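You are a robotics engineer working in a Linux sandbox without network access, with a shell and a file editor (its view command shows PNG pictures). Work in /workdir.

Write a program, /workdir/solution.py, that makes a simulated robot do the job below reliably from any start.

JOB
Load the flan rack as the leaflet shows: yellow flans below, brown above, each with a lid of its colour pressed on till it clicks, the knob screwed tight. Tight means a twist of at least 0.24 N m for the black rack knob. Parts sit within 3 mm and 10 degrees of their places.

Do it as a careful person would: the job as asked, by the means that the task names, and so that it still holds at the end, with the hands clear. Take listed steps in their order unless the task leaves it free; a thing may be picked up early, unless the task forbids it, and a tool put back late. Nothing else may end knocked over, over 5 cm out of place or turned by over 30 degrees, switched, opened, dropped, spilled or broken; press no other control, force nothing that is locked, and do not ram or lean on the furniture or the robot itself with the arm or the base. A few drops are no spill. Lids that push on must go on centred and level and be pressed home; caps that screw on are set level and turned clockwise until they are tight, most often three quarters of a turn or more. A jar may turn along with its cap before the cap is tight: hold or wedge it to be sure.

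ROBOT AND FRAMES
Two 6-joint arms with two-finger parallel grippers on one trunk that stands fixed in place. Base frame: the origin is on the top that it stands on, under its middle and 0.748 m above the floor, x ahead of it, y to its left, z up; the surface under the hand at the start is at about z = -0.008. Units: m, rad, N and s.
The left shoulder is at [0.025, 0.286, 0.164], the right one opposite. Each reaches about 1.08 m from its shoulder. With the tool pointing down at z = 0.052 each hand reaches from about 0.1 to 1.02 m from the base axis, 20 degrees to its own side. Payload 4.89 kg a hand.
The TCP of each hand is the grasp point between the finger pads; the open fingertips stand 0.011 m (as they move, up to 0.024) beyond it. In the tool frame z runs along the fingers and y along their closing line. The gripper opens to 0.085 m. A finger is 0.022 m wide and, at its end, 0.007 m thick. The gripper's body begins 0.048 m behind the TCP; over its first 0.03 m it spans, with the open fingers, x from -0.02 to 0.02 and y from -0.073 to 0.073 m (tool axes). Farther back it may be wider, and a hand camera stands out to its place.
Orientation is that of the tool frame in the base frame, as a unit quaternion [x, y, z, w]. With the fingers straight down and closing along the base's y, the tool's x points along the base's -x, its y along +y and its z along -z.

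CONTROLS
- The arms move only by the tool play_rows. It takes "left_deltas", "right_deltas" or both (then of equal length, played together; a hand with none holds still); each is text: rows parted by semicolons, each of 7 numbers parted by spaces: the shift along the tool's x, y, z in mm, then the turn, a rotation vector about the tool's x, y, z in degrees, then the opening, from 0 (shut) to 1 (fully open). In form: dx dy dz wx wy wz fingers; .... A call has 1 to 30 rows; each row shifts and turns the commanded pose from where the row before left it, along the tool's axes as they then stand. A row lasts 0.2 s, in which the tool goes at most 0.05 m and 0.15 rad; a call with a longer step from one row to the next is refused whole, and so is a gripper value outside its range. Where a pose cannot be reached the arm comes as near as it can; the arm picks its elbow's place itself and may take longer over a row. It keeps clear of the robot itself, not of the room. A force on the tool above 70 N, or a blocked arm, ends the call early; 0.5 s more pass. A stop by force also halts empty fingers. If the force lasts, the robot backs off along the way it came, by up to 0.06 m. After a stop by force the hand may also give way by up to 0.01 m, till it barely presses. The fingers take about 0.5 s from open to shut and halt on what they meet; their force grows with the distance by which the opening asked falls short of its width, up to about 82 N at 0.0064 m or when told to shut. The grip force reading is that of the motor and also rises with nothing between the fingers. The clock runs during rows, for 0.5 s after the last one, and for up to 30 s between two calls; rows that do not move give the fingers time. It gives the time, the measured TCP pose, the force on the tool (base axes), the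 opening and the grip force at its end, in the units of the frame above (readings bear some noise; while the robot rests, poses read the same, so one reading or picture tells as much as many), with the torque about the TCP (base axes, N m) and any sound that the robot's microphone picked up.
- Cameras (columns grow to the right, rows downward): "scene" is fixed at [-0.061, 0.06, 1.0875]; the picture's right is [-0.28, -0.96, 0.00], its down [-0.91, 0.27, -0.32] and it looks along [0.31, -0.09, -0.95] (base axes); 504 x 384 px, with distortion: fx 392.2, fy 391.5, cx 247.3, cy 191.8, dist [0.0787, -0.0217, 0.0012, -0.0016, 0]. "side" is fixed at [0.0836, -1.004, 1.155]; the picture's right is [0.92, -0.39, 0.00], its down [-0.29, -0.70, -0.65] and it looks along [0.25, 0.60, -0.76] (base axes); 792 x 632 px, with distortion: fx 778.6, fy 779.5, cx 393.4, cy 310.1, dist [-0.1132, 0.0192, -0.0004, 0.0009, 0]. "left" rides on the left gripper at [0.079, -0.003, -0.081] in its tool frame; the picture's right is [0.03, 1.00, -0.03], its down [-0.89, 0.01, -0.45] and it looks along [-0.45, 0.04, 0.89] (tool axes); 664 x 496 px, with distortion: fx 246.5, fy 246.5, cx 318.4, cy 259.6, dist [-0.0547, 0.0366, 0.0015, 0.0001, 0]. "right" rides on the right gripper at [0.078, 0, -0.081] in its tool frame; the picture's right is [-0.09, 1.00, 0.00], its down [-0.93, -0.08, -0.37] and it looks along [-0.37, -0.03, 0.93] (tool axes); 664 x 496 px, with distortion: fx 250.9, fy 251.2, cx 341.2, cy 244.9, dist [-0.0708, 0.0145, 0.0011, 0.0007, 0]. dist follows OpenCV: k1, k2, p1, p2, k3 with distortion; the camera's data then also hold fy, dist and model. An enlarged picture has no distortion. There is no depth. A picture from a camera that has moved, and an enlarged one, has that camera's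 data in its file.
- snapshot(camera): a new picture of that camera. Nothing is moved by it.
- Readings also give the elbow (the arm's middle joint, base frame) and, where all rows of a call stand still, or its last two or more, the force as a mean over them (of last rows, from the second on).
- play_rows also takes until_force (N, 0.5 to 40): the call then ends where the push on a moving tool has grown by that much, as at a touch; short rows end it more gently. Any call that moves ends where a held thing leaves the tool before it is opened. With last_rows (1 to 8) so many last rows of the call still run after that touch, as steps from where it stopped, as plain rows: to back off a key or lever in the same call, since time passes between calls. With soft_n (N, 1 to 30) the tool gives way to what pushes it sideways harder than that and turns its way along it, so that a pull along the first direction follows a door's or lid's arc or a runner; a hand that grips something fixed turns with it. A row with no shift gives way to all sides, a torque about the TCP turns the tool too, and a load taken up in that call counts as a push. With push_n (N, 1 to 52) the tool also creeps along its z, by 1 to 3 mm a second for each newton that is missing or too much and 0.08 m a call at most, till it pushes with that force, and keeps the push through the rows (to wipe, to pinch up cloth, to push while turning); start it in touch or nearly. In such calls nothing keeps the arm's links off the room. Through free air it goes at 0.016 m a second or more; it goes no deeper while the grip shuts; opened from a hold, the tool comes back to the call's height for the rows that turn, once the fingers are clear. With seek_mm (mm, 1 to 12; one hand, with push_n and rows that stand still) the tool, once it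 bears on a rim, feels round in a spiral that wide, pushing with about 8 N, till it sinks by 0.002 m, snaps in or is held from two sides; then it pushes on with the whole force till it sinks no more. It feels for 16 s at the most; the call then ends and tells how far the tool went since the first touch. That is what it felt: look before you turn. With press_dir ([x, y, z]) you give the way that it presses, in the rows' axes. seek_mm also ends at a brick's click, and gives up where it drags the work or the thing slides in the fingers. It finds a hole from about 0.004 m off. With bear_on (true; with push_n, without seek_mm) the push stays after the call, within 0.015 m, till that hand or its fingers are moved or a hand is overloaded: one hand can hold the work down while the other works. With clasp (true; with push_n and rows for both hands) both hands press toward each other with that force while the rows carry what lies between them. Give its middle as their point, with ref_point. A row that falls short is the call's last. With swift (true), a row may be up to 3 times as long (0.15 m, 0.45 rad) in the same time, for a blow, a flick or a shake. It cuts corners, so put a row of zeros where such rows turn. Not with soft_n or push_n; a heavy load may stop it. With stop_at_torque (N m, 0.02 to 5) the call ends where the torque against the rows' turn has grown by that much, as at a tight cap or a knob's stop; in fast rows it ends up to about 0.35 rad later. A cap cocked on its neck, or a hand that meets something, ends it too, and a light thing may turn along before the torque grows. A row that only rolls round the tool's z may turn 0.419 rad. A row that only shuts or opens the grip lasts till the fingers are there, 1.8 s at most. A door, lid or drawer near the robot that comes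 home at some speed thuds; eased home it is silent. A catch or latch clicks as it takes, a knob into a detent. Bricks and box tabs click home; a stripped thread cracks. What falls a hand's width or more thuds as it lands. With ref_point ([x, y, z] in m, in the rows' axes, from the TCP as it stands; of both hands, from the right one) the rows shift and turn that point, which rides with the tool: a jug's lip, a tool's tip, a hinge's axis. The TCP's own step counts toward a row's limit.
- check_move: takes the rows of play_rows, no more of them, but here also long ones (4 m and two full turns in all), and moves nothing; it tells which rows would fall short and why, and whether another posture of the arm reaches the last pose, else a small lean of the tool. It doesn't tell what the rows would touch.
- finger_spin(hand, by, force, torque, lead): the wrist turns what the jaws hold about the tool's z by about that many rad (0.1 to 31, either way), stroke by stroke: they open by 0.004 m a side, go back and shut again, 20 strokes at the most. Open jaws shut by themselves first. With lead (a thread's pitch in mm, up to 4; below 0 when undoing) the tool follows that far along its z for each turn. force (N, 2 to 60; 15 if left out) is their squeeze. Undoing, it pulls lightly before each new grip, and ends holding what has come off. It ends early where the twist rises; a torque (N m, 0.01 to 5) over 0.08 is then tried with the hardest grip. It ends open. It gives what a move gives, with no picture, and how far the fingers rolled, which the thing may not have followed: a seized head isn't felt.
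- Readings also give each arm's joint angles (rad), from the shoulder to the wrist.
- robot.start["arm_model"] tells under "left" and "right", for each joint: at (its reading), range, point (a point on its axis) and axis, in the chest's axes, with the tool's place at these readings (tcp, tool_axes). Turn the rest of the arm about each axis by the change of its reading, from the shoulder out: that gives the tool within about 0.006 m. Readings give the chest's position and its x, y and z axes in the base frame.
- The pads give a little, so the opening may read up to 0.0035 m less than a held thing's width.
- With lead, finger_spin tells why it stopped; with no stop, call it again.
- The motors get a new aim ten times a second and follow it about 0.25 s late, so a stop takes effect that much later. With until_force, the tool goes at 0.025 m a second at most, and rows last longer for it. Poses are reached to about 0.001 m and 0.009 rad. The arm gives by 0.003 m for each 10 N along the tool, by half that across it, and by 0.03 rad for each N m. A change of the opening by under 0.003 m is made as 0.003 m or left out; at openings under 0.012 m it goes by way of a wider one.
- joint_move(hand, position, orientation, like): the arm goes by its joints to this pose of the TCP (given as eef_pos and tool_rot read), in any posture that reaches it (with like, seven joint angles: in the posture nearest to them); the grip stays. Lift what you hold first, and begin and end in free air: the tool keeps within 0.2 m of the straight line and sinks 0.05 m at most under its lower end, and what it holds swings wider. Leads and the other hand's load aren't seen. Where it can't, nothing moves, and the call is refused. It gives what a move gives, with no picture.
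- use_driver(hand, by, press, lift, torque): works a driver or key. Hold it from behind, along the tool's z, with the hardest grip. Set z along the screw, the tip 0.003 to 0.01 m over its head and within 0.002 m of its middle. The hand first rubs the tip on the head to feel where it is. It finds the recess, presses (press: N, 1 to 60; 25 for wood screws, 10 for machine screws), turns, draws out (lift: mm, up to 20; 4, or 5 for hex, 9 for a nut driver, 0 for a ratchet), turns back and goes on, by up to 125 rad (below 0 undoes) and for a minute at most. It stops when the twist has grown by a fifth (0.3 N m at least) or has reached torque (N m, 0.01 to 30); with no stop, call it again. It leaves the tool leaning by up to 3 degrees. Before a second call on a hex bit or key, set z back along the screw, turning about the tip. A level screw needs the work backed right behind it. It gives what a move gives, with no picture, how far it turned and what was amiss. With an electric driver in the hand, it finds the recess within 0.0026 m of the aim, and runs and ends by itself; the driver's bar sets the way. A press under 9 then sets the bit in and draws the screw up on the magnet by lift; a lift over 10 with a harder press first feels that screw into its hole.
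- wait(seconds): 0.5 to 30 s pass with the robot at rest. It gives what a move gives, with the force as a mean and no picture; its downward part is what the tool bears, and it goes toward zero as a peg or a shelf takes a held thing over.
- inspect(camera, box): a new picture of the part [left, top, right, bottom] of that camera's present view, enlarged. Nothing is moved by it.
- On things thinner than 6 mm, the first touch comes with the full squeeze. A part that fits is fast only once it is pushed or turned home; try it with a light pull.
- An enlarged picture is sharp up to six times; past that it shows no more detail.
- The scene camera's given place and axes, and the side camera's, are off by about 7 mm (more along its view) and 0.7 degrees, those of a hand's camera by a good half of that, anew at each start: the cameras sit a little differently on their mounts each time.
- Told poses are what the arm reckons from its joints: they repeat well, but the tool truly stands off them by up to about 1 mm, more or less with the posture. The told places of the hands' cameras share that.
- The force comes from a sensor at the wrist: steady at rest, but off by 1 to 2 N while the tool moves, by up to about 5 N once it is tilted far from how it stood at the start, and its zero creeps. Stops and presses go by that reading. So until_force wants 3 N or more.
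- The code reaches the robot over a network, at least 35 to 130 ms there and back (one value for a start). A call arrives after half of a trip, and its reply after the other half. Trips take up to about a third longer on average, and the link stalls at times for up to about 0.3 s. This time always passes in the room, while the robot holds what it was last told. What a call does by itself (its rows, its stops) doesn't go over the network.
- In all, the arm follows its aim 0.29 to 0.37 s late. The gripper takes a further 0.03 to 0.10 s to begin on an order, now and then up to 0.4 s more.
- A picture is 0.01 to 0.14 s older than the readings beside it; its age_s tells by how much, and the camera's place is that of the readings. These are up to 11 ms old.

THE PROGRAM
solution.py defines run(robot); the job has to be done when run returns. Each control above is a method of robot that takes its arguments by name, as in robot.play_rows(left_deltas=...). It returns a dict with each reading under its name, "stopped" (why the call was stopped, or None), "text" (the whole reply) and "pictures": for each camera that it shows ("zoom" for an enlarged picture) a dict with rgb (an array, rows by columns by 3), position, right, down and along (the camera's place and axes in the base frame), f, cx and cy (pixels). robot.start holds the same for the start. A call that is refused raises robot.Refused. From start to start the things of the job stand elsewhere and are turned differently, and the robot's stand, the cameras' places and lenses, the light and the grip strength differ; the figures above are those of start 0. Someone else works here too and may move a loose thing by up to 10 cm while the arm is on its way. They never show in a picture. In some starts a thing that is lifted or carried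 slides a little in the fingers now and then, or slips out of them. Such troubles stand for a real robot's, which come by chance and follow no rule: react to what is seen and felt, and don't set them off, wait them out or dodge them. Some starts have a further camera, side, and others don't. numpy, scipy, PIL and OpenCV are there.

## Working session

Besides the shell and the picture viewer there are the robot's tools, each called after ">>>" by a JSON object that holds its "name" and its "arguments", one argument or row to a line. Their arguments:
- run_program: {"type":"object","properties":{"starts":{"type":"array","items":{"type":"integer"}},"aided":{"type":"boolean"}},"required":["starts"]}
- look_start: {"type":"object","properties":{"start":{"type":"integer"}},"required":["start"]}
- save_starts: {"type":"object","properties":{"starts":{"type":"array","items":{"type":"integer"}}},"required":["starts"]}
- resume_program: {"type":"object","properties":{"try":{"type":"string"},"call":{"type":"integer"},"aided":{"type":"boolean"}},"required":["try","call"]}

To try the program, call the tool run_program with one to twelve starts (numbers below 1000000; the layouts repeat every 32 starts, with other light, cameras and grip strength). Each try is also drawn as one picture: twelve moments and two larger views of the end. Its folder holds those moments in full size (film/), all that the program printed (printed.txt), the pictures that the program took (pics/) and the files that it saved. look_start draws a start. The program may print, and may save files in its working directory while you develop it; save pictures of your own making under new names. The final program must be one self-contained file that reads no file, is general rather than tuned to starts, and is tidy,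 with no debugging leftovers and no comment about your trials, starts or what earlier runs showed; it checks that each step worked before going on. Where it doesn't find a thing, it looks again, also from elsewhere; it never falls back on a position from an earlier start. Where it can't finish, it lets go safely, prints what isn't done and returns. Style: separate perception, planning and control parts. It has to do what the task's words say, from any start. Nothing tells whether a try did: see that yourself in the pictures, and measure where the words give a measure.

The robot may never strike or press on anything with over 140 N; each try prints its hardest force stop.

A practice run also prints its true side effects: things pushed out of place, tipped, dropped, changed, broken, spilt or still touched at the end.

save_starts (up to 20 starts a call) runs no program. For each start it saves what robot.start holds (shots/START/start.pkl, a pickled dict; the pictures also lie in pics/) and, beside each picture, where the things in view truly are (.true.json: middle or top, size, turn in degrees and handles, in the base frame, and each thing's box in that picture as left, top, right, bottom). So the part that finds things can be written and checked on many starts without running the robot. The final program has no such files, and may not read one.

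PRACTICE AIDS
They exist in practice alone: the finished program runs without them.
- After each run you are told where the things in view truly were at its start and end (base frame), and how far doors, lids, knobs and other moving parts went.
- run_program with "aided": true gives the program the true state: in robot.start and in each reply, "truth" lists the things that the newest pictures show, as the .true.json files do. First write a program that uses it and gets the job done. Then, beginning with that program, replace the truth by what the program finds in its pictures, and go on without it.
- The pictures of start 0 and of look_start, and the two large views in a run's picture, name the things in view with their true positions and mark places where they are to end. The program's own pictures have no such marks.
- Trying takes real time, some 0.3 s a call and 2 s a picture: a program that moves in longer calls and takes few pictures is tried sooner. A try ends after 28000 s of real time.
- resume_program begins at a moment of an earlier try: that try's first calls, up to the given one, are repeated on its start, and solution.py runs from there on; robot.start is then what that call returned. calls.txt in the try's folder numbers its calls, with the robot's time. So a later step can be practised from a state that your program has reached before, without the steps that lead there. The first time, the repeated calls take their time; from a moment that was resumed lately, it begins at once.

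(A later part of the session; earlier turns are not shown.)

```bash
cd /workdir && cat src/c_planning.py src/d_control.py
```

```text
# ======================================================================================
# Planning: reach, clearance, grasps and routes
# ======================================================================================

SHOULDER = np.array([0.06, -0.42, 0.164])
UPPER_ARM, FOREARM, WRIST_OFFSET, WRIST_LINK, HAND_LENGTH = 0.425, 0.392, 0.1335, 0.1, 0.242
MIRROR = {"right": np.array([1, 1, 1]), "left": np.array([1, -1, 1])}


def posture(side, pose):
    """Joint angles and the places of shoulder, elbow and wrist joints for a pose; None out of reach."""
    mirror = MIRROR[side]
    x_axis, z_axis = pose.R[:, 0] * mirror, pose.R[:, 2] * mirror
    wrist = pose.p * mirror - HAND_LENGTH * z_axis - SHOULDER
    if np.hypot(*wrist[:2]) < WRIST_OFFSET + 0.02:
        return None
    swing = np.arctan2(wrist[1], wrist[0]) - np.arcsin(WRIST_OFFSET / np.hypot(*wrist[:2]))
    ahead, inward = heading(swing), heading(swing + np.pi / 2)
    pitch = np.arctan2(-z_axis @ ahead, -z_axis[2])
    link = np.cos(pitch) * ahead - np.sin(pitch) * UP
    end = wrist - WRIST_LINK * link - WRIST_OFFSET * inward
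    cosine = (end @ end - UPPER_ARM ** 2 - FOREARM ** 2) / (2 * UPPER_ARM * FOREARM)
    if abs(cosine) > 1:
        return None
    bend = np.arccos(cosine)
    lift = np.arctan2(end @ ahead, end[2]) - np.arctan2(FOREARM * np.sin(bend), UPPER_ARM + FOREARM * cosine)
    roll = np.arctan2(np.cross(x_axis, link) @ z_axis, -x_axis @ link)
    angles = np.array([swing, lift, bend, lift + bend - pitch, np.pi / 2 - np.arcsin(z_axis @ inward), roll])
    elbow = UPPER_ARM * (np.sin(lift) * ahead + np.cos(lift) * UP)
    return angles, (np.array([elbow, end, end + WRIST_OFFSET * inward, wrist]) + SHOULDER) * mirror


JOINT_LIMITS = np.array([[-2.0, -1.6, 0.35, -1.05, 0.5, -2.9], [2.0, 1.9, 2.73, 4.65, 2.64, 2.9]])
PARKING, TURNING_PLACE = np.array([0.37, -0.38, 0.28]), np.array([0.35, -0.13, 0.0])
OPEN_HAND = corners(hand_boxes(FULL_OPENING)).reshape(-1, 3)


def segment_distances(points, start, end):
    share = np.clip((points - start) @ (end - start) / np.sum((end - start) ** 2), 0, 1)
    return np.linalg.norm(points - start - share[:, None] * (end - start), axis=1)


def in_reach(side, pose):
    """Whether the arm gets there with its hand clear of its own upper arm and base."""
    found = posture(side, pose)
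    if found is None or np.any(found[0] < JOINT_LIMITS[0]) or np.any(found[0] > JOINT_LIMITS[1]):
        return False
    hand, elbow = pose.outward(OPEN_HAND) * MIRROR[side], found[1][0] * MIRROR[side]
    offset = 0.138 * heading(found[0][0] + np.pi / 2)
    return (segment_distances(hand, SHOULDER + offset, elbow + offset).min() > 0.097
            and segment_distances(hand, SHOULDER * [1, 1, 0], SHOULDER).min() > 0.105)


def robot_points(side):
    """Points on the camera stand, the plates under the arms and the other arm when it is parked."""
    rings = [circle(55 if z < 100 else 40, z, spacing=15) for z in range(0, 700, 25)]
    rings += [circle(70, z, at=(100, 290, 0), spacing=15) for z in range(90, 700, 25)]
    rings += [circle(75, z, at=PARKING * MIRROR["left"] / MM, spacing=15) for z in range(-20, 320, 25)]
    plates = [line(a * mirror, b * mirror, spacing=4) for mirror in MIRROR.values() for inset in (0, 5, 10, 20)
              for a, b in product([(160 - inset, -320 - inset, 3)], [(-40, -320 - inset, 3), (160 - inset, -520, 3)])]
    return np.vstack(rings + plates)[:, :3] * MM * MIRROR[side]


class Room:
    """The space in which one arm moves."""

    PADDING = np.array([1.5, 2.5, 4, 1.5, 2.5, 4, 6, 6, 6, 6, 6]) * MM
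    JOINT_RADIUS = 0.07
    MARGIN, AMPLE = 12 * MM, 20 * MM

    def __init__(self, scene, side, *ignored):
        self.side, self.table, self.walls = side, scene.table, scene.walls
        self.points = np.vstack([robot_points(side), scene.fixtures, *(t.surface() for t in scene.besides(*ignored))])
        self.tall = self.points[self.points[:, 2] > 0.07]

    def from_walls(self, points):
        return -max((wall.inward(points)[..., 0].max() for wall in self.walls), default=-1)

    def clearance(self, hand, boxes):
        """How much room the hand has beyond the padding of its boxes; minus infinity where the arm cannot be."""
        if not in_reach(self.side, hand):
            return -np.inf
        joints, outline = posture(self.side, hand)[1][1:], hand.outward(corners(boxes))
        if (outline[..., 2].min() < self.table + 0.5 * MM or self.from_walls(outline) < 0
                or self.from_walls(joints) < self.JOINT_RADIUS
                or np.linalg.norm(self.tall - joints[:, None], axis=2).min() < self.JOINT_RADIUS):
            return -np.inf
        local = hand.inward(self.points)
        local = local[np.all((local > boxes[:, 0].min(0) - 0.03) & (local < boxes[:, 1].max(0) + 0.03), 1), None]
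        outside = np.maximum(boxes[:, 0] - local, local - boxes[:, 1])
        distances = np.linalg.norm(np.maximum(outside, 0), axis=2) + np.minimum(outside.max(2), 0)
        return (distances - self.PADDING).min(initial=self.AMPLE)

    def space_round(self, thing):
        near = np.linalg.norm(self.points - thing.pose.p, axis=1) < 0.15
        return thing.distances(self.points[near]).min(initial=0.05)

    def swing(self, start, goal, stride):
        """Poses on an arc round the arm's base, turning the way that keeps the wrist in its range."""
        base = SHOULDER * MIRROR[self.side]
        first, last = (np.array([bearing(p), np.hypot(*p[:2]), p[2]]) for p in (start.p - base, goal.p - base))
        change = posture(self.side, goal)[0] - posture(self.side, start)[0]
        twist = (change[0] - change[5]) * MIRROR[self.side][1]
        twist += wrap(Pose(R=goal.R @ start.R.T).yaw - twist)
        untwisted = Pose(R=turn(-UP * twist) @ goal.R)
        length = np.linalg.norm((last - first) * [max(first[1], last[1]), 1, 1])
        count = int(max(length / stride, (abs(twist) + start.gap(untwisted)[1]) / 0.14)) + 1
        shares = np.arange(1, count + 1) / count
        return [Pose(base + heading(angle) * radius + UP * z, turn(UP * twist * share) @ start.toward(untwisted, share).R)
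                for share, (angle, radius, z) in zip(shares, first + np.outer(shares, last - first))]

    def route(self, start, goal, opening, load=None):
        """The lowest clear way out of the start, across, and in to the goal, or None."""
        boxes, stride = hand_boxes(opening), (30 if load else 45) * MM

        def room_at(hand):
            return min(self.clearance(hand, boxes), self.space_round(load.at(hand @ load.pose)) - 3 * MM if load else 1)

        def way_out(pose, height):
            rise = max(height - pose.p[2], 0)
            above, behind = pose.raised(rise), pose.drawn_back(-rise / pose.R[2, 2])
            if all(in_reach(self.side, hand) for hand in between(pose, above)):
                return above
            return behind if all(room_at(hand) > 0 for hand in between(pose, behind, 15 * MM)) else None

        def drawn_in(pose):
            return pose.shifted([min(0.42 - pose.p[0], 0), 0, 0])

        def at_turning_place(pose):
            base, place = SHOULDER * MIRROR[self.side], TURNING_PLACE * MIRROR[self.side] + UP * pose.p[2]
            return Pose(place, turn(UP * (bearing(place - base) - bearing(pose.p - base))) @ pose.R)

        heights = np.arange(min(start.p[2], goal.p[2], 0.3), 0.36, 0.02)
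        detours = [(), (drawn_in,), (at_turning_place,), (drawn_in, at_turning_place)]
        for tight, detour, height in [*product([False], detours, heights), *product([True], detours, heights[::-2])]:
            ends = first, last = way_out(start, height), way_out(goal, height)
            if not (first and last):
                continue
            rooms = np.array([room_at(end) for end in ends])
            if rooms.min() < (-4 * MM if tight else self.MARGIN):
                continue

            def is_clear(hand):
                away = np.array([max(hand.gap(end)[0] - 25 * MM, 0) for end in ends])
                return room_at(hand) > min(self.MARGIN, *(rooms + away / 5)) - 0.5 * MM

            stops = [first, *(stop(first) for stop in detour), *(stop(last) for stop in detour[::-1]), last]
            legs = [(a, b) for a, b in zip(stops, stops[1:]) if not a.near(b, 0.1 * MM, 0.1 * DEG)]
            if all(map(is_clear, stops)) and all(is_clear(hand) for leg in legs for hand in self.swing(*leg, 15 * MM)):
                across = [hand for a, b in legs for hand in (a, *self.swing(a, b, stride))]
                return [*between(start, first, stride), *across, last, *between(last, goal, stride), goal]
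        return None


@dataclass
class Handling:
    """How a kind of part is held and set in; lengths in mm, choices with the best first."""
    width: float        # between the jaws
    squeeze: float      # how far under that width they are told to shut
    heights: tuple      # of the pads' lowest point over the part's underside
    gaps: tuple         # beside it while the jaws are open
    touch: float        # force in N that tells it has met something


HANDLING = {"tier": Handling(23.1, 5.5, (24,), (10,), 10),
            "flan": Handling(50.0, 3.0, (29, 34), (7, 3.5), 4),
            "lid": Handling(55.0, 4.0, (2.5, 5, 7), (6, 3), 4),
            "guard": Handling(24.9, 3.2, (5.5,), (9,), 6),
            "knob": Handling(33.5, 4.5, (13,), (8,), 4)}
TILTS = np.array([0, 15, 28, 40, 48]) * DEG
YAWS = np.arange(0, 360, 10) * DEG
LOOKING_DISTANCE = 65 * MM


def seats(scene, thing):
    """The poses in which the part may go onto the rack next."""
    foot, size = scene.foot, scene.scale * MM
    tiers, flans, lids = (scene.on_rack(kind) for kind in ("tier", "flan", "lid"))
    stack = foot.pose.p + UP * (TIER_SEAT + len(tiers) * TIER_HEIGHT) * size
    if thing.kind == "tier":
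        places, yaws = [stack], foot.pose.yaw + THIRDS
    elif thing.kind == "guard":
        places, yaws = [stack], foot.pose.yaw + np.arange(30, 360, 60) * DEG
    elif thing.kind == "knob":
        places, yaws = [foot.pose.p + UP * THREAD_START * size], YAWS
    else:
        every = (tiers[-1].pose.outward((CUPS + UP * CUP_FLOOR) * size) if thing.kind == "flan"
                 else [flan.top - UP * LID_OVERLAP * size for flan in flans])
        taken = [other.pose.p for other in (flans if thing.kind == "flan" else lids)]
        places, yaws = [p for p in every if all(np.linalg.norm(p - q) > 0.02 for q in taken)], YAWS
    return [Pose.upright(place, yaw) for place, yaw in product(places, yaws)]


@dataclass
class Approach:
    """Where the hand is to be, where it lines up for that, and where it looks from first."""
    hand: Pose
    entry: Pose
    lookout: Pose
    opening: float
    clearance: float
    cost: float


class Planner:
    """Chooses grasps and ways to set parts down; it shuns hand poses that have failed."""

    def __init__(self, scene):
        self.scene, self.failed = scene, []

    def effort(self, side, hand, now):
        found = posture(side, hand)
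        if found is None:
            return np.inf
        return (2 * max(abs(found[0][5]) - 2, 0) + 0.6 * np.sqrt(now.gap(hand)[1])
                + 8 * sum(hand.near(pose, 20 * MM, 25 * DEG) for pose in self.failed))

    def placing(self, room, load, poses, now):
        """The best approach to set the load down in one of the poses, or None."""
        handling, best = HANDLING[load.kind], None
        for gap in handling.gaps:
            opening = (handling.width * load.scale + 2 * gap) * MM
            boxes = hand_boxes(opening)
            for seat in poses:
                hand = seat @ load.pose.inverse()
                on_post = np.linalg.norm((seat.p - self.scene.foot.pose.p)[:2]) < 0.02
                entry = hand.raised(self.scene.rack[1].top[2] + 7 * MM - seat.p[2] if on_post else 13 * MM)
                lookout = entry.drawn_back(LOOKING_DISTANCE)
                effort = self.effort(room.side, hand, now) + min(20 * now.gap(lookout)[0], 1)
                clearance = np.inf
                for pose in [hand, *between(hand, entry, 20 * MM), *between(entry, lookout, 25 * MM)]:
                    clearance = min(clearance, room.clearance(pose, boxes))
                    cost = effort + 0.6 * max(8 - clearance / MM, 0)
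                    if clearance < 0 or best and cost >= best.cost:
                        break
                else:
                    best = Approach(hand, entry, lookout, opening, clearance, cost)
            if best:
                break
        return best

    def grasping(self, side, thing, now):
        """The best approach to take the thing, preferably so that it can go straight onto the rack, or None."""
        handling, room = HANDLING[thing.kind], Room(self.scene, side, thing)
        width = handling.width * thing.scale * MM
        choices = []
        for yaw, tilt, (rank, height) in product(YAWS, TILTS, enumerate(handling.heights)):
            rotation = hand_rotation(yaw, tilt)
            pad = UP * height * MM + heading(yaw) * PAD_HALF_WIDTH * (1 - tilt / (45 * DEG))
            hand = thing.pose @ Pose(pad - rotation @ [-PAD_HALF_WIDTH, 0, tip_reach(width)], rotation)
            cost = self.effort(side, hand, now) + 6 * tilt + 2 * rank ** 2
            hold = (tilt, height, round(wrap(yaw + DEG, thing.shape.period) / DEG) if thing.shape.period else 0)
            choices += [(cost + 1.5 * k, hand, width + 2 * gap * MM, hold) for k, gap in enumerate(handling.gaps)]
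        best, onward = None, {}
        for cost, hand, opening, hold in sorted(choices, key=lambda choice: choice[0]):
            if best and cost >= best.cost:
                break
            swept, lookout = hand_boxes(opening, width), hand.drawn_back(LOOKING_DISTANCE)
            swept[:, 0, 2] -= LOOKING_DISTANCE
            clearance = room.clearance(hand, swept)
            cost += max(4 - clearance / MM, 0) + 20 * (clearance < 0)
            if cost < (best.cost if best else np.inf) and room.clearance(lookout, hand_boxes(opening)) > 0:
                if hold not in onward:
                    load = thing.at(hand.inverse() @ thing.pose)
                    place = self.placing(room, load, seats(self.scene, thing), hand)
                    onward[hold] = place.cost if place else 15
                if best is None or cost + onward[hold] < best.cost:
                    best = Approach(hand, lookout, lookout, opening, clearance, cost + onward[hold])
        return best

    def free_spots(self, room, thing):
        """Poses on the bare table or a tray's floor, in easy reach and with the most room round them."""
        grid = ground_grid(np.array([0.36, -0.2, 0]) * MIRROR[room.side], (0.2, 0.26), 0.02).reshape(-1, 3)
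        spots = [thing.at(Pose(self.scene.ground(point))) for point in grid
                 if np.linalg.norm((point * MIRROR[room.side] - SHOULDER)[:2]) > 0.29]
        spots = sorted(spots, key=room.space_round)[-4:]
        poses = [Pose.upright(spot.pose.p, yaw) for spot, yaw in product(spots, YAWS[::3])]
        return [pose for pose in poses if room.space_round(thing.at(pose)) > 5 * MM]

    def seated(self, thing):
        """Whether the thing sits in one of its seats; the knob may be any way down its thread."""
        for seat in seats(self.scene, thing):
            off = seat.inverse() @ thing.pose
            twist = wrap(off.yaw, thing.shape.period) if thing.shape.period else 0.0
            if (np.hypot(*off.p[:2]) < 3 * MM and off.lean < 7 * DEG and abs(twist) < 7 * DEG
                    and (-12 if thing.kind == "knob" else -4) * MM < off.p[2] < 3 * MM):
                return True
        return False

    def pressing(self, side, lid, now):
        """The pose in which the shut fingertips touch the middle of the lid."""
        room, boxes = Room(self.scene, side, lid), hand_boxes(0)
        hands = [Pose(lid.top + UP * (tip_reach(0) - 1.5 * MM), hand_rotation(yaw)) for yaw in YAWS]
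        return min(hands, key=lambda hand: self.effort(side, hand, now) - room.clearance(hand.raised(8 * MM), boxes) / MM)

    def viewpoints(self, side, mount):
        """Hand poses from which its camera looks at the rack from all round."""
        room, boxes, poses = Room(self.scene, side), hand_boxes(FULL_OPENING), []
        for yaw in np.arange(-60, 211, 54) * DEG * MIRROR[side][1]:
            rotation = hand_rotation(yaw, -20 * DEG)
            eye = self.scene.foot.pose.p + UP * 0.085 - 0.26 * unit(rotation @ mount.R @ [0, -0.25, 1])
            poses.append(Pose(eye - rotation @ mount.p, rotation))
        return [pose for pose in poses if room.clearance(pose, boxes) > 15 * MM]


# ======================================================================================
# Control: one arm with its gripper and camera
# ======================================================================================

MOST_ROWS = 30


class Arm:
    """The load is the thing in the hand, with its pose in the tool frame."""

    def __init__(self, robot, side):
        self.robot, self.side, self.load, self.sounds = robot, side, None, ""
        self.read(robot.start)
        self.aim, self.opening = self.pose, FULL_OPENING
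        self.viewfinder = View(robot.start["pictures"][side])
        self.mount, self.mount_error = self.pose.inverse() @ self.viewfinder.told, Pose()

    def read(self, reply):
        own = {key[len(self.side) + 1:]: value for key, value in reply.items() if key.startswith(self.side)}
        self.pose = Pose(own["eef_pos"], Rotation.from_quat(own["tool_rot"]).as_matrix())
        self.force, self.torque = np.array(own["contact_force"]), np.array(own["wrist_torque"])
        self.width, self.roll = own["gripper_width"], own["joint angles"][-1] * MIRROR[self.side][1]
        self.sounds += f"{reply.get('heard', '')} "
        return reply["stopped"]

    def rows(self, path):
        steps = [a.inverse() @ b for a, b in zip([self.aim, *path], path)]
        rows = [[*step.p / MM, *turn_vector(step.R) / DEG, self.opening / FULL_OPENING] for step in steps]
        return {f"{self.side}_deltas": "; ".join(" ".join(f"{value:.4f}" for value in row) for row in rows)}

    def can_follow(self, path):
        every = len(path) // MOST_ROWS + 1
        return "fall short" not in self.robot.check_move(**self.rows(path[::-every][::-1]))["text"]

    def follow(self, path, **options):
        """Plays the poses, one a row, as far as the first stop; returns why it stopped, if it did."""
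        for first in range(0, max(len(path) - 1, 1), MOST_ROWS - 1):
            part = path[first:first + MOST_ROWS]
            stopped = self.read(self.robot.play_rows(**self.rows(part), **options))
            self.track(part[-1], stopped)
            if self.load and self.width < self.opening + 1 * MM:
                lost, self.load = self.load, None
                raise Setback(f"the {lost} slipped out of the fingers")
            if stopped:
                return stopped
        return None

    def track(self, aim, stopped):
        """Keeps the reckoning of the commanded pose in step with the readings."""
        if not stopped and np.linalg.norm(self.force) > 6:
            self.aim = aim
        else:
            self.aim = aim.toward(self.pose, 0.3 if aim.near(self.pose, 1.5 * MM, 0.8 * DEG) and not stopped else 1.0)

    def go(self, goal, stride=25 * MM, **options):
        stride = max(stride, self.aim.gap(goal)[0] / (MOST_ROWS - 2))
        return self.follow([*between(self.aim, goal, stride), goal], **options)

    def set_opening(self, opening):
        self.opening = np.clip(opening, 0, FULL_OPENING)
        self.follow([self.aim])

    def release(self, opening):
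        """Lets go; returns the load as it then stands in the room."""
        thing, self.load = self.load.at(self.pose @ self.load.pose), None
        self.set_opening(opening)
        return thing

    def spin(self, **options):
        stopped = self.read(self.robot.finger_spin(hand=self.side, **options))
        self.aim, self.opening = self.pose, min(self.width, FULL_OPENING)
        return stopped

    def look(self, *things):
        """A view from the hand's camera: all that it sees, or enlarged on some things."""
        if things:
            finder = self.viewfinder
            finder.camera = self.pose @ self.mount @ self.mount_error
            pixels = finder.project(np.vstack([thing.surface() for thing in things])).clip(0, finder.size)
            low, high = pixels.min(0), pixels.max(0)
            half = min(((high - low + 40) / finder.size).max(), 1) * finder.size / 2
            middle = np.clip((low + high) / 2, half, finder.size - half)
            box = np.rint([*middle - half, *middle + half]).astype(int).tolist()
            picture = self.robot.inspect(camera=self.side, box=box)["pictures"]["zoom"]
        else:
            picture = self.robot.snapshot(camera=self.side)["pictures"][self.side]
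        return View(picture, self.mount_error, self.pose, self.width)
```

```bash
cd /workdir && cat src/e_job.py; cat dev/y0.py dev/wrap.py dev/ed.py dev/lib.py dev/ds.py
```

```text
# ======================================================================================
# The job: the leaflet's steps, each checked before the next
# ======================================================================================

LEAFLET = [("tier", "", 1), ("flan", "yellow", 3), ("lid", "yellow", 3),
           ("tier", "", 2), ("flan", "brown", 3), ("lid", "brown", 3), ("guard", "", 1), ("knob", "", 1)]

# The right camera's place and the hand's yaw and tilt for looking round; the left arm mirrors them.
SURVEY = [(0.33, -0.30, 0.40, 0, 10), (0.40, -0.32, 0.38, 90, 20), (0.42, -0.20, 0.36, 165, 10),
          (0.22, -0.13, 0.31, 20, -10), (0.34, -0.04, 0.36, -80, 20)]

SEAT_TOLERANCE = 3 * MM
LID_PRESSES = (20, 32, 42, 52)
TIGHT = 0.5
MOST_SETBACKS = 14


class Job:
    def __init__(self, robot):
        self.robot, self.scene = robot, Scene()
        self.arms = {side: Arm(robot, side) for side in MIRROR}
        self.planner = Planner(self.scene)
        self.calibrated, self.fastened = False, []

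    def run(self):
        for _ in range(MOST_SETBACKS):
            try:
                self.empty_hands()
                self.survey()
                self.assemble()
                break
            except (Setback, self.robot.Refused) as trouble:
                print(f"Setback: {trouble}")
        self.withdraw()
        undone = [f"{colour} {kind} not on the rack".strip() for kind, colour, count in LEAFLET
                  if len(self.scene.on_rack(kind, colour)) < count]
        undone += [f"{thing} not fastened" for thing in self.unfastened()]
        print("Not done: " + "; ".join(undone) if undone else "The rack is loaded and the knob is tight.")

    def unfastened(self):
        return [thing for thing in self.scene.rack if thing.kind in ("lid", "knob") and thing not in self.fastened]

    def assemble(self):
        self.fasten()
        for kind, colour, count in LEAFLET:
            while len(self.scene.on_rack(kind, colour)) < count:
                arm, thing = self.choose(kind, colour)
                self.pick(arm, thing)
                self.put_on_rack(arm)
                self.fasten(arm)

    def fasten(self, arm=None):
        for thing in self.unfastened():
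            (self.press_lid if thing.kind == "lid" else self.screw_knob)(arm or self.arms["right"], thing)
            self.fastened.append(thing)

    # ---- moving about

    def travel(self, arm, goal, opening=None, then=()):
        """Takes a hand to a pose in free air, from which the further poses must be in reach too."""
        opening = arm.opening if opening is None else opening
        path = Room(self.scene, arm.side).route(arm.aim, goal, max(opening, arm.width), arm.load)
        if not path or not arm.can_follow([*path, *then]):
            self.planner.failed += then
            raise Setback(f"the {arm.side} arm finds no clear way")
        arm.opening = opening
        if arm.follow(path) or not arm.pose.near(goal, 5 * MM, 3 * DEG):
            raise Setback(f"the {arm.side} arm was held up on its way")

    def park(self, arm):
        goal = Pose(PARKING * MIRROR[arm.side], hand_rotation(0))
        if not arm.pose.near(goal, 10 * MM, 5 * DEG):
            self.travel(arm, goal)

    def make_way(self, arm):
        for other in self.arms.values():
            if other is not arm:
                self.park(other)

    def empty_hands(self):
        for arm in self.arms.values():
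            if arm.load:
                self.put_aside(arm)

    def withdraw(self):
        for arm in self.arms.values():
            try:
                if arm.load:
                    self.put_aside(arm)
                self.park(arm)
            except (Setback, self.robot.Refused) as trouble:
                print(f"While withdrawing: {trouble}")

    # ---- looking round

    def survey(self):
        if not self.scene.walls:
            for arm in self.arms.values():
                arm.go(arm.aim.shifted([min(PARKING[0] - arm.aim.p[0], 0), 0, 0]))
        views = {side: self.look_round(arm) for side, arm in self.arms.items()}
        if not self.calibrated:
            found = {side: calibrate(views[side], np.array([0.33, -0.14, 0]) * MIRROR[side]) for side in views}
            self.scene.table, self.calibrated = np.mean([table for _, table in found.values()]), True
            for side, (error, table) in found.items():
                arm = self.arms[side]
                arm.mount_error = error.shifted(arm.mount.R[2] * (table - self.scene.table))
        self.scene.take_stock([view.remounted(self.arms[side].mount_error) for side in views for view in views[side]])
        if len(self.scene.rack) == 2:
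            self.scene.measure_post(self.look_at_rack(self.arms["left"]))

    def look_round(self, arm):
        self.make_way(arm)
        views = []
        for *place, yaw, tilt in SURVEY:
            rotation = hand_rotation(yaw * DEG * MIRROR[arm.side][1], tilt * DEG)
            self.travel(arm, Pose(place * MIRROR[arm.side] - rotation @ arm.mount.p, rotation), FULL_OPENING)
            views.append(arm.look())
        return views

    def look_at_rack(self, arm):
        self.make_way(arm)
        views = []
        for pose in self.planner.viewpoints(arm.side, arm.mount):
            self.travel(arm, pose, FULL_OPENING)
            views.append(arm.look(*self.scene.rack))
        return views

    # ---- taking and placing parts

    def choose(self, kind, colour):
        """The arm and the part to take next; awkward parts go first, while the choice of seats is widest."""
        options = []
        for thing in self.scene.loose:
            arms = [arm for arm in self.arms.values()
                    if (thing.kind, thing.colour) == (kind, colour) and (thing.pose.p * MIRROR[arm.side])[1] < 0.12]
            grasps = [(grasp, arm) for arm in arms if (grasp := self.planner.grasping(arm.side, thing, arm.aim))]
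            if grasps:
                grasp, arm = min(grasps, key=lambda option: option[0].cost)
                options.append((grasp.cost + 12 * grasp.hand.lean, arm, thing))
        if not options:
            raise Setback(f"no {colour} {kind} is in sight and in reach".replace("  ", " "))
        return min(options, key=lambda option: option[0])[1:]

    def pick(self, arm, thing):
        self.make_way(arm)
        view = None
        for _ in range(4):
            grasp = self.planner.grasping(arm.side, thing, arm.aim)
            if not grasp or view and grasp.lookout.near(arm.aim, 8 * MM, 12 * DEG):
                break
            self.travel(arm, grasp.lookout, grasp.opening, [grasp.hand])
            self.scene.check_around(thing.pose.p, arm.look())
            view = arm.look(thing)
            self.scene.follow(thing, view)
        else:
            grasp = None
        if not grasp or grasp.clearance < -1.5 * MM:
            raise Setback(f"the fingers have no room round the {thing}")
        arm.opening = grasp.opening
        arm.go(grasp.entry)
        if arm.go(grasp.hand, 5 * MM, until_force=5):
            self.give_up(arm, grasp, f"the fingers met something on the way to the {thing}")
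        hold = thing.pose.inverse() @ grasp.hand
        self.scene.follow(thing, arm.look(thing), earlier=[view])
        if not arm.pose.near(thing.pose @ hold, 1.5 * MM, 3 * DEG):
            arm.go(thing.pose @ hold, 2 * MM, until_force=5)
        handling = HANDLING[thing.kind]
        width = handling.width * thing.scale * MM
        arm.set_opening(width - handling.squeeze * MM)
        if abs(arm.width - width) > 2 * MM:
            arm.set_opening(grasp.opening)
            self.give_up(arm, grasp, f"the jaws did not close on the {thing} alone")
        self.scene.loose.remove(thing)
        arm.load = thing.at(arm.pose.inverse() @ thing.pose)
        arm.go(arm.aim.raised(15 * MM), 8 * MM)

    def give_up(self, arm, approach, reason):
        self.planner.failed.append(approach.hand)
        arm.go(approach.entry)
        raise Setback(reason)

    def line_up(self, arm):
        """Brings the load over its seat and sees how it lies in the hand and where the seat is."""
        scene, seen = self.scene, False
        for _ in range(4):
            place = self.planner.placing(Room(scene, arm.side), arm.load, seats(scene, arm.load), arm.aim)
            if not place:
                break
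            if seen and place.lookout.near(arm.aim, 10 * MM, 12 * DEG):
                return place
            self.travel(arm, place.lookout, then=[place.hand])
            thing = arm.load.at(arm.pose @ arm.load.pose)
            seat = (place.hand @ arm.load.pose).p
            support = min(scene.rack, key=lambda other: other.distances([seat - UP * 3 * MM])[0])
            view, seen = arm.look(thing, support, scene.rack[-1]), True
            scene.follow(thing, view)
            arm.load.pose = arm.pose.inverse() @ thing.pose
            scene.follow_rack([view], [thing])
            if thing.kind == "lid":
                scene.follow(support, view, [thing])
        raise Setback(f"the {arm.load} cannot go onto the rack as it is held")

    def lower(self, arm, place):
        """Lowers the load till it bears; returns how far it stands over its seat."""
        touch = HANDLING[arm.load.kind].touch
        arm.go(arm.aim.raised(place.hand.p[2] - 5 * MM - arm.aim.p[2]), touch * MM / 2, until_force=touch, soft_n=max(touch / 5, 1))
        return arm.pose.p[2] - place.hand.p[2]

    def put_on_rack(self, arm):
        for _ in range(3):
            place = self.line_up(arm)
            arm.go(place.entry)
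            arm.sounds = ""
            height = self.lower(arm, place)
            if height > SEAT_TOLERANCE:
                arm.follow([arm.aim] * 5, push_n=8, seek_mm=4)
                height = self.lower(arm, place)
            if height < SEAT_TOLERANCE:
                break
            arm.go(arm.aim.raised(place.entry.p[2] - arm.aim.p[2]), 5 * MM, soft_n=2)
        else:
            self.give_up(arm, place, f"the {arm.load} does not go into its seat")
        if arm.load.kind == "knob":
            self.start_thread(arm)
        thing = arm.release(place.opening)
        self.scene.loose.append(thing)
        arm.go(arm.aim.raised(50 * MM))
        self.scene.follow(thing, arm.look(thing))
        if not self.planner.seated(thing):
            raise Setback(f"the {thing} does not sit in its seat")
        self.scene.loose.remove(thing)
        self.scene.rack.append(thing)

    def put_aside(self, arm):
        room = Room(self.scene, arm.side)
        place = self.planner.placing(room, arm.load, self.planner.free_spots(room, arm.load), arm.aim)
        if not place:
            raise Setback(f"there is no room to put the {arm.load} down")
        self.travel(arm, place.entry.raised(15 * MM), then=[place.hand])
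        self.lower(arm, place)
        self.scene.loose.append(arm.release(place.opening))

    # ---- fastening

    def press_lid(self, arm, lid):
        """Presses the lid's middle with the shut fingers, harder each time, till it has clicked."""
        if "snap" in arm.sounds:
            return
        self.make_way(arm)
        hand = self.planner.pressing(arm.side, lid, arm.aim)
        self.travel(arm, hand.raised(20 * MM), 0, [hand])
        arm.go(hand.raised(-5 * MM), 3 * MM, until_force=4)
        for force in LID_PRESSES:
            if "snap" not in arm.sounds:
                arm.follow([arm.aim] * 12, push_n=force)
        arm.go(arm.aim.raised(40 * MM))
        if "snap" not in arm.sounds:
            self.scene.rack.remove(lid)
            self.scene.loose.append(lid)
            raise Setback(f"the {lid} did not click")

    def turn_knob(self, arm, angle, step, **options):
        return arm.follow([arm.aim @ Pose.upright((0, 0, 0), a) for a in np.arange(step, angle + step / 2, step)], **options)

    def start_thread(self, arm):
        """Gives the held knob a first turn, and tries with a light pull that the thread has taken it."""
        self.turn_knob(arm, np.clip(2.8 - arm.roll, 8 * DEG, np.pi), 8 * DEG, push_n=4, soft_n=2)
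        arm.aim = arm.pose
        arm.go(arm.aim.raised(4 * MM), 1 * MM, until_force=3)

    def screw_knob(self, arm, knob):
        self.make_way(arm)
        guard, = self.scene.on_rack("guard")
        for _ in range(5):
            self.reach_knob(arm, knob)
            stopped = arm.spin(by=31, force=15, torque=0.05, lead=1.25)
            arm.go(arm.aim.raised(40 * MM))
            view = arm.look(knob, guard)
            self.scene.follow_rack([view])
            self.scene.follow(knob, view)
            if stopped and knob.pose.p[2] < guard.top[2] + 1.5 * MM and self.tighten(arm, knob):
                return
        raise Setback("the knob does not get tight")

    def reach_knob(self, arm, knob):
        hand = Pose(knob.pose.p + UP * 35 * MM, hand_rotation(bearing(knob.pose.p - SHOULDER * MIRROR[arm.side])))
        self.travel(arm, hand.raised(40 * MM), 50 * MM, [hand])
        if arm.go(hand, 5 * MM, until_force=5):
            raise Setback("the fingers met something on the way to the knob")

    def tighten(self, arm, knob):
        """Turns the seated knob in short steps while pressing down, so that the rack does not turn along."""
        self.reach_knob(arm, knob)
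        arm.set_opening(28 * MM * knob.scale)
        arm.follow([arm.aim] * 5, push_n=25)
        twists = []
        while len(twists) < 10 and (len(twists) < 4 or min(twists[-2:]) < TIGHT):
            self.turn_knob(arm, 6 * DEG, 2 * DEG, push_n=25)
            twists.append(arm.torque[2])
        arm.set_opening(50 * MM)
        arm.go(arm.aim.raised(50 * MM))
        return min(twists[-2:]) >= TIGHT


def run(robot):
    Job(robot).run()

# dev: logging round the real job
_print = print
def print(*a): log('PRINT', *a); _print('#%d' % _ST['n'], *a)
def _attach(views, things):
    for v in views:
        if hasattr(v, 'index'): _PICS[v.index]['things'] += [pack(t) for t in things]
_locate = locate
def locate(thing, views, others, *a, **k):
    f = _locate(thing, views, others, *a, **k); _attach(views[-1:], [f])
    log('    locate', thing, ps(f.pose), 'moved', (f.pose.p - thing.pose.p) / MM, 'dyaw %.1f' % (wrap(f.pose.yaw - thing.pose.yaw) / DEG), 'score %.2f' % f.score); return f
def _after(cls, name, note):
    old = getattr(cls, name)
    def new(s, *a, **k):
        r = old(s, *a, **k); note(s, r, *a, **k); return r
    setattr(cls, name, new)
def _before(cls, name, note):
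    old = getattr(cls, name)
    def new(s, *a, **k):
        note(s, *a, **k); return old(s, *a, **k)
    setattr(cls, name, new)
def _stock(s, r, views):
    log('  STOCK table %.1f scale %.3f trays %d wall %s' % (s.table / MM, s.scale, len(s.trays), ps(s.walls[0])))
    for t in s.besides(): log('     ', 'R' if t in s.rack else ' ', t, ps(t.pose), '%.2f' % t.score)
    _attach(views, s.besides())
_after(Scene, 'take_stock', _stock)
_after(View, 'remounted', lambda s, r, e: setattr(r, 'index', s.index))
_after(Scene, 'measure_post', lambda s, r, v: (log('  POST', ps(s.foot.pose), '%.3f %.2f' % (s.scale, s.foot.score)), _attach(v, s.rack)))
_fit = fit
def fit(things, views, *a, **k):
    r = _fit(things, views, *a, **k); _ST['score'] = r[0].score; return r
_after(Scene, 'follow_rack', lambda s, r, v, o=(): (log('    rack', ps(s.foot.pose), '%.2f' % _ST['score']), _attach(v, s.rack)))
_before(Job, 'pick', lambda s, arm, t: log('== PICK', t, arm.side, ps(t.pose), 'cpu %.0f' % time.process_time()))
_after(Planner, 'grasping', lambda s, g, side, t, now: log('    grasp', t, side, *([hs(g.hand), 'op %.0f cl %.1f cost %.1f' % (g.opening / MM, g.clearance / MM, g.cost)] if g else [None])))
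_after(Job, 'line_up', lambda s, g, arm: log('    place', hs(g.hand), 'op %.0f cl %.1f' % (g.opening / MM, g.clearance / MM), 'seat', ps(g.hand @ arm.load.pose), 'held', arm.load.pose.p / MM))
_after(Job, 'lower', lambda s, h, arm, place: log('    lowered to %.1f' % (h / MM)))
run = spied(run)


# ---------------------------------------------------------------- dev wrapper
import pickle, time, traceback, base64, zlib, re as _re
np.set_printoptions(precision=2, suppress=True, linewidth=220)
_LOGF = open('dev.txt', 'w'); _PICS = []; _ST = dict(n=0, t=0)
def log(*a):
    _LOGF.write(' '.join(map(str, a)) + '\n'); _LOGF.flush()
def ps(P):
    return '(%.1f %.1f %.1f y%.1f l%.1f)' % (*P.p / MM, P.yaw / DEG, P.lean / DEG)
def hs(P):
    return '(%.1f %.1f %.1f y%.1f t%.1f)' % (*P.p / MM, np.arctan2(-P.R[0, 1], P.R[1, 1]) / DEG, 180 - P.lean / DEG)
class Spy:
    def __init__(s, r):
        s.r = r; s.start = r.start; s.Refused = r.Refused
    def __getattr__(s, name):
        def call(**k):
            _ST['n'] += 1
            short = {a: (v.count(';') + 1 if a.endswith('deltas') else v) for a, v in k.items()}
            try: o = getattr(s.r, name)(**k)
            except s.Refused as e:
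                log('#%d' % _ST['n'], name, short, 'REFUSED', e); raise
            if name in ('snapshot', 'inspect'): return o
            if name == 'check_move':
                if 'every row' not in o['text']: log('#%d' % _ST['n'], name, short, o['text'])
                return o
            side = k.get('hand') or ('left' if 'left_deltas' in k else 'right')
            extra = [l for l in o['text'].split('\n') if l.strip() and not _re.match(r'(t:|left|right|chest|stopped|head pan|stops so far)', l)]
            P = Pose(o[side + '_eef_pos'], Rotation.from_quat(o[side + '_tool_rot']).as_matrix())
            log('#%d' % _ST['n'], 't%.0f' % o['t'], name if name != 'play_rows' else '', ' '.join('%s=%s' % (a.replace('_deltas', ''), np.round(v, 2) if not isinstance(v, (str, bool)) else v) for a, v in short.items()), hs(P),
                'F', np.array(o[side + '_contact_force']), 'T', np.array(o[side + '_wrist_torque']), 'w%.1f g%.0f' % (o[side + '_gripper_width'] / MM, o[side + '_grasp_force']),
                ('STOP<%s>' % o['stopped'].replace('the force on the tool changed by as much as was asked','touch').replace("; the commanded pose now lies on the row's line, as far along as the tool got",' ~').replace('stopped in ','')) if o['stopped'] else '', ' | '.join(extra))
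            return o
        return call
_look = Arm.look
def look(s, *a, **k):
    v = _look(s, *a, **k)
    _PICS.append(dict(n=_ST['n'], side=s.side, png=cv2.imencode('.png', v.rgb)[1].tobytes(), told=(v.told.p, v.told.R), err=(s.mount_error.p, s.mount_error.R), focal=v.focal,
                      middle=v.middle, dist=v.distortion, hand=(s.pose.p, s.pose.R), w=s.width, things=[]))
    v.index = len(_PICS) - 1
    log('#%d' % _ST['n'], 'pic', v.index, s.side, 'f%.0f' % v.focal[0])
    return v
Arm.look = look
def pack(t): return (t.kind, t.pose.p, t.pose.R, t.scale, t.colour, t.score)
def unpack(t): return Thing(t[0], Pose(t[1], t[2]), *t[3:])
def dump(): pickle.dump(_PICS, open('pics.pkl', 'wb'))
def spied(f):
    def run(robot):
        try: f(Spy(robot))
        except Exception:
            log(traceback.format_exc()); print(traceback.format_exc()[-600:])
        finally: dump()
    return run
def sub(f,a,b,n=1):
    s=open(f).read(); assert s.count(a)>=1,(f,a); assert n==0 or s.count(a)==n,(f,a,s.count(a)); open(f,'w').write(s.replace(a,b))
A,B,C,D,J=['/workdir/src/'+n for n in('a_geometry.py','b_perception.py','c_planning.py','d_control.py','e_job.py')]
Y='/workdir/dev/y0.py'; W='/workdir/dev/wrap.py'
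import glob,pickle,json,sys,time,re
for _f in sorted(glob.glob('/workdir/src/*.py')): exec(compile(open(_f).read(),_f,'exec'))
np.set_printoptions(precision=2,suppress=True,linewidth=200)
def truth(s):
    T={}
    for f in glob.glob(f'/workdir/shots/{s%32}/pics/*.true.json'):
        for t in json.load(open(f))['things']: T[(t['name'],tuple(t['centre']))]=t
    out=[]
    sc=np.mean([t['size'][0]/.1349*.5+t['size'][2]/.1482*.5 for t in T.values() if t['name']=='rack foot'])
    for t in T.values():
        k=t['name'].split()[-1]; c='' if k not in('flan','lid') else 'yellow' if t['name'].split()[0] in('egg','yellow') else 'brown'
        out.append(Thing(k,Pose.upright([*t['centre'][:2],t['foot_top_z'][0]],t['yaw']*DEG),sc,c,t['tilt']))
    return out
def mont(ims,cols,w,out='/workdir/dev/m.png'):
    h=int(w*ims[0].shape[0]/ims[0].shape[1]); ims=[cv2.resize(i,(w,h),interpolation=cv2.INTER_AREA) for i in ims]
    while len(ims)%cols: ims.append(np.zeros_like(ims[0]))
    cv2.imwrite(out,np.vstack([np.hstack(ims[i:i+cols]) for i in range(0,len(ims),cols)])[:,:,::-1])
def logview(e,m=Pose()): return View(e['pic'],m,Pose(e['p'],Rotation.from_quat(e['q']).as_matrix()),e['w'])
def draw(v,things,k=2,col=(255,0,0),others=None):
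    im=cv2.resize(v.rgb,None,fx=k,fy=k,interpolation=cv2.INTER_CUBIC)
    for t in things:
        P=t.pose.outward(t.shape.points*t.scale); F=t.shape.facing@t.pose.R.T
        ok=((v.camera.p-P)*F).sum(1)>=0
        ok&=v.sees(P,t,[o for o in (others or []) if o is not t])
        for u in (v.project(P)[ok]+.5)*k-.5:
            cv2.circle(im,(int(round(u[0])),int(round(u[1]))),0 if k<2 else 1,col,-1)
    return im
def survey(s,zoom=False):
    L=pickle.load(open(f'/workdir/runs/006_start{s}/log.pkl','rb')); C=pickle.load(open('/workdir/dev/cal6.pkl','rb'))
    return {side:[logview(e,Pose(*C[s,side][:2])) for e in L if e['side']==side and e['tag'].endswith('_z')==zoom] for side in('right','left')},(C[s,'right'][2]+C[s,'left'][2])/2
def unpack(t): return Thing(t[0], Pose(t[1], t[2]), *t[3:])
def ps(P): return '(%.1f %.1f %.1f y%.1f l%.1f)' % (*P.p / MM, P.yaw / DEG, P.lean / DEG)
class Pics:
    def __init__(s,run): s.L=pickle.load(open(glob.glob(f'/workdir/runs/{run}*/pics.pkl')[0] if '_' not in run else f'/workdir/runs/{run}/pics.pkl','rb'))
    def __len__(s): return len(s.L)
    def __getitem__(s,i):
        e=s.L[i]; p,R=e['told']
        err=[x['err'] for x in s.L if x['side']==e['side']][-1]
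        pic=dict(rgb=cv2.imdecode(np.frombuffer(e['png'],np.uint8),1),position=p,right=R[:,0],down=R[:,1],along=R[:,2],f=e['focal'][0],fy=e['focal'][1],cx=e['middle'][0]+.5,cy=e['middle'][1]+.5,dist=e['dist'])
        v=View(pic,Pose(*err),Pose(*e['hand']),e['w']); v.things=[unpack(t) for t in e['things']]; v.index=i; v.side=e['side']; return v
def label(im,t): cv2.putText(im,str(t),(8,im.shape[0]//14),0,im.shape[0]/450,(0,255,255),2); return im
def crop(v,ts,c,r,k=4):
    im=draw(v,ts,k,(0,255,0)); u=(v.project(c)+.5)*k; h=int(r*v.focal[0]/v.camera.inward(c)[2]*k)
    return cv2.getRectSubPix(im,(2*h,2*h),tuple(map(float,u)))
# data set of close-ups with true heights: (start, kind, thing at true z, lookout view, grasp view, line-up view)
from lib import *
def dataset(pat='../runs/02[01]_*'):
    D=[]
    for f in sorted(glob.glob(pat)):
        s=int(re.search(r'start(\d+)',f)[1]); T=truth(s); sc=T[0].scale; P=Pics(f.split('/')[-1]); L=open(f+'/dev.txt').read()
        z=float(re.search(r'STOCK table (\S+)',L)[1])*MM; zt=np.mean([t.pose.p[2]-(6*MM if t.kind=='flan' else 0) for t in T if t.kind!='lid' and t.score<1]); seen=set()
        for blk in L.split('== PICK ')[1:]:
            blk=blk.split('PRINT')[0]; a=re.split(r't=1 \(',blk)
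            if len(a)<2: continue
            i=[int(x) for x in re.findall(r' pic (\d+)',a[0])]; j=[int(x) for x in re.findall(r' pic (\d+)',a[1])]
            if len(i)<3 or not j: continue
            t=unpack(P.L[i[-1]]['things'][-1]); tr=min([u for u in T if u.kind==t.kind] or [t],key=lambda u:np.linalg.norm(u.pose.p-t.pose.p))
            if np.linalg.norm(tr.pose.p-t.pose.p)>.016 or id(tr) in seen: continue
            seen.add(id(tr))
            t.scale=sc; t.old=t.pose; t.tilt=tr.score if tr is not t else 0; t.true=tr.pose.p
            t.pose=Pose.upright([*t.pose.p[:2],z+6*MM*(tr.pose.p[2]-zt>3*MM and t.kind!='knob')],t.pose.yaw)
            D.append((s,t,P[i[-2]],P[i[-1]],P[j[0]]))
    return D
```

```bash
cd /workdir && ls runs | tail -30; ls runs/021_start1; ls runs/021_start1/film; cat dev/t20.py dev/t21.py
```

```text
006_start3
006_start6
007_start0
008_start0
009_start0
010_start0
011_start0
012_start0
013_start0
014_start0
015_start0
016_start0
017_start0
018_start0
019_start0
019_start3
020_start0
020_start6
021_start1
021_start10
021_start11
021_start12
021_start13
021_start2
021_start3
021_start4
021_start5
021_start7
021_start8
021_start9
calls.txt
dev.txt
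film
film.png
pics
pics.pkl
printed.txt
solution.py
00_0s.png
01_25s.png
02_52s.png
03_111s.png
04_147s.png
05_188s.png
06_239s.png
07_298s.png
08_371s.png
09_513s.png
10_633s.png
11_860s.png
from lib import *
E={1:(12,66,16,70,50,104,121),2:(12,67,16,72,50.3,106,123),12:(11,64,16,68,48,101,116),0:(11,67,16,71,50,105,122),6:(12,66,15.7,70,49.7,104,121),5:(11,65,16,70,50,104,np.nan),11:(12,65,15,68,49,102.3,np.nan),13:(12,67,15,70,50,np.nan,np.nan),3:(11,65,16,68,49,np.nan,np.nan),7:(12,67,16,69,50,np.nan,np.nan)}
print(np.nanmean([np.array(v)/truth(s)[0].scale for s,v in E.items()],0),np.nanstd([np.array(v)/truth(s)[0].scale for s,v in E.items()],0))
NOM={'tier':(11.6,65.8),'flan':(15.8,69.6),'lid':(49.6,103.8),'guard':(120,),'knob':(146,)}
for f in sorted(glob.glob('../runs/02[01]_*/dev.txt')):
    s=int(re.search(r'start(\d+)',f)[1]); T=truth(s); sc=T[0].scale; L=open(f).read()
    zs=[t.pose.p[2]-(6*MM if t.kind=='flan' else 0) for t in T if t.kind!='lid' and t.score<1]; z=np.mean(zs)/MM
    st=re.search(r'STOCK table (\S+) scale (\S+)',L); po=re.search(r'POST \((\S+) (\S+) (\S+) y(\S+) \S+ (\S+)',L); ft=[t for t in T if t.kind=='foot'][0]
    o=[]; cnt={}
    for blk in L.split('== PICK ')[1:]:
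        h=re.match(r'(\w+ )?(\w+) (left|right) \((\S+) (\S+)',blk); k=h[2]; p=np.array([float(h[4]),float(h[5])])*MM
        tr=min([t for t in T if t.kind==k] or [ft],key=lambda t:np.linalg.norm(t.pose.p[:2]-p))
        if k!='knob' and (np.linalg.norm(tr.pose.p[:2]-p)>.015 or tr.score>1): continue
        g=re.search(r't=1 \(\S+ \S+ (\S+)',blk); lo=re.findall(r'soft_n=\S+ \(\S+ \S+ (\S+).*\n +lowered',blk)
        if not(g and lo): continue
        gz=z+6*(tr.pose.p[2]/MM-z>3); hs=[float(x)-float(g[1])+gz-z for x in lo[:2]]; n=min(NOM[k],key=lambda n:abs(n*sc-hs[0]))
        o.append(k[0]+h[3][0]+'/'.join('%.1f'%(x-n*sc) for x in hs))
    print('%2d sc %.3f stock %+.3f post %+.3f table %+.1f footz %+.1f xy %+.1f %+.1f yaw %+.1f'%(s,sc,float(st[2])-sc,float(po[5])-sc,float(st[1])-z,float(po[3])-z,float(po[1])-ft.pose.p[0]/MM,float(po[2])-ft.pose.p[1]/MM,wrap(float(po[4])*DEG-ft.pose.yaw+30*DEG,120*DEG)/DEG),*o)
from ds import *
import collections
R=collections.defaultdict(list)
for s,t,a,b,c in dataset():
    if t.tilt>1: continue
    fa,=fit([t],[a],slack(2,.01,0,3,.02),blur=1.5*MM); fb,=fit([t],[b],slack(2,.01,0,3,.02),blur=1.5*MM)
    h=fb.at(c.hand@b.hand.inverse()@fb.pose); g,=fit([h],[c],slack(4,4,8,3),blur=3*MM)
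    d=(g.top-h.top)/MM; Y=c.hand.R[:,1]; X=np.cross(UP,Y); Yb=b.hand.R[:,1]; e=(fb.pose.p-fa.pose.p)/MM
    r=[100*(fa.scale/t.scale-1),100*(fb.scale/t.scale-1),e@np.cross(UP,Yb),e@Yb,d@X,d@Y,d[2],*(np.array([X,Y])@turn_vector(g.pose.R@h.pose.R.T)/DEG),g.score]; R[t.kind].append(r)
    if abs(d[2])>1.3 or np.hypot(*r[7:9])>2.5 or np.hypot(*d[:2])>1.5: print(s,c.index,t,np.array(r),'tilt %.0f'%(180-c.hand.lean/DEG))
print('sc_a sc_b ex ey | dx dy dz rx ry score')
for k in R: print(k,len(R[k]),np.median(R[k],0),'\n     ',1.48*np.median(np.abs(R[k]-np.median(R[k],0)),0))
```

View /workdir/start0/pics/000_side.png

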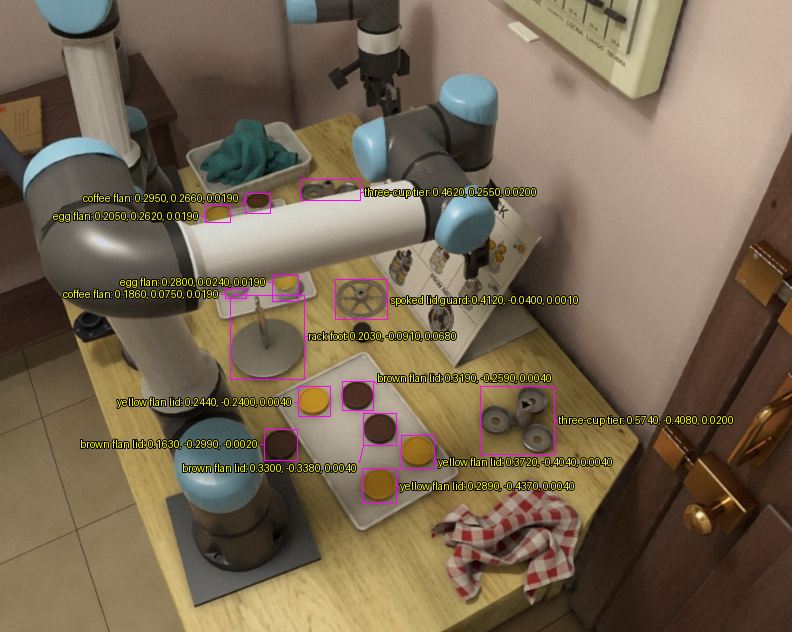

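```bash
cd /workdir/dev && time python t21.py
```

```text
6 28 yellow flan [-0.15  0.16 -0.2  -0.15 -0.54  1.   -2.98 -4.68  2.31  0.5 ] tilt 0
1 18 tier [ 1.13  1.3  -0.05  0.03 -1.23  1.22 -1.77  0.23  0.81  0.62] tilt 40
1 48 yellow lid [ 0.46  0.38 -0.14 -0.31  0.07  0.78 -3.18 -0.04 -1.04  0.73] tilt 0
10 33 yellow flan [-0.47 -0.09  0.25  0.06 -1.23 -0.01 -1.33  0.07  0.61  0.79] tilt 0
11 28 yellow flan [-0.7  -0.42  0.16 -0.04 -3.5   0.89 -2.98  0.24  3.07  0.72] tilt 0
11 65 brown flan [-0.91 -0.74 -0.   -0.07 -0.58 -0.2   3.31  0.18  0.65  0.8 ] tilt 0
11 105 brown lid [ 0.49  0.41 -0.03 -0.64  0.12  0.38  0.54 -2.93 -0.9   0.72] tilt 15
12 65 brown flan [-0.29  0.16 -0.24  0.03 -0.84 -0.33 -2.14 -0.02  0.36  0.83] tilt 0
13 18 tier [ 0.74  0.8   0.35  0.07 -2.09 -1.09 -2.58  0.18  1.3   0.68] tilt 40
2 64 brown flan [-0.79 -0.23  0.28 -0.12  0.03 -0.77 -2.01  0.14 -0.14  0.84] tilt 0
5 28 yellow flan [-0.31  0.05 -0.25  0.09 -0.    0.11 -1.77 -0.44  0.65  0.79] tilt 0
7 35 yellow flan [-0.   -0.02  0.07 -0.83  1.23  1.08 -2.65 -0.29  0.24  0.82] tilt 0
8 33 yellow flan [-1.03 -0.84 -0.15 -0.12 -1.35 -1.06 -1.65 -0.09 -0.    0.78] tilt 0
sc_a sc_b ex ey | dx dy dz rx ry score
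tier 23 [ 0.89  1.05 -0.05  0.03 -0.01 -0.06 -0.18  0.05  0.11  0.68] 
      [0.33 0.44 0.22 0.1  0.32 0.75 0.19 0.14 0.2  0.06]
flan 65 [-0.51 -0.12  0.11  0.03 -0.12 -0.07 -0.47  0.07  0.36  0.8 ] 
      [0.29 0.31 0.2  0.21 0.33 0.51 0.55 0.26 0.24 0.02]
lid 56 [ 0.19  0.11  0.02 -0.02  0.11 -0.03 -0.26  0.   -0.45  0.8 ] 
      [0.4  0.48 0.22 0.2  0.23 0.55 0.32 0.15 0.37 0.05]
guard 5 [ 0.32  0.29 -0.01  0.06  0.    0.08 -0.13  0.02  0.17  0.73] 
      [0.09 0.26 0.38 0.14 0.28 0.92 0.26 0.19 0.08 0.02]
knob 5 [ 0.4   0.56 -0.29  0.02  0.17 -0.35 -0.18  0.28 -0.03  0.86] 
      [0.3  0.46 0.38 0.14 0.29 0.05 0.13 0.13 0.15 0.02]
real	0m13.315s
user	0m11.564s
sys	0m1.832s
```

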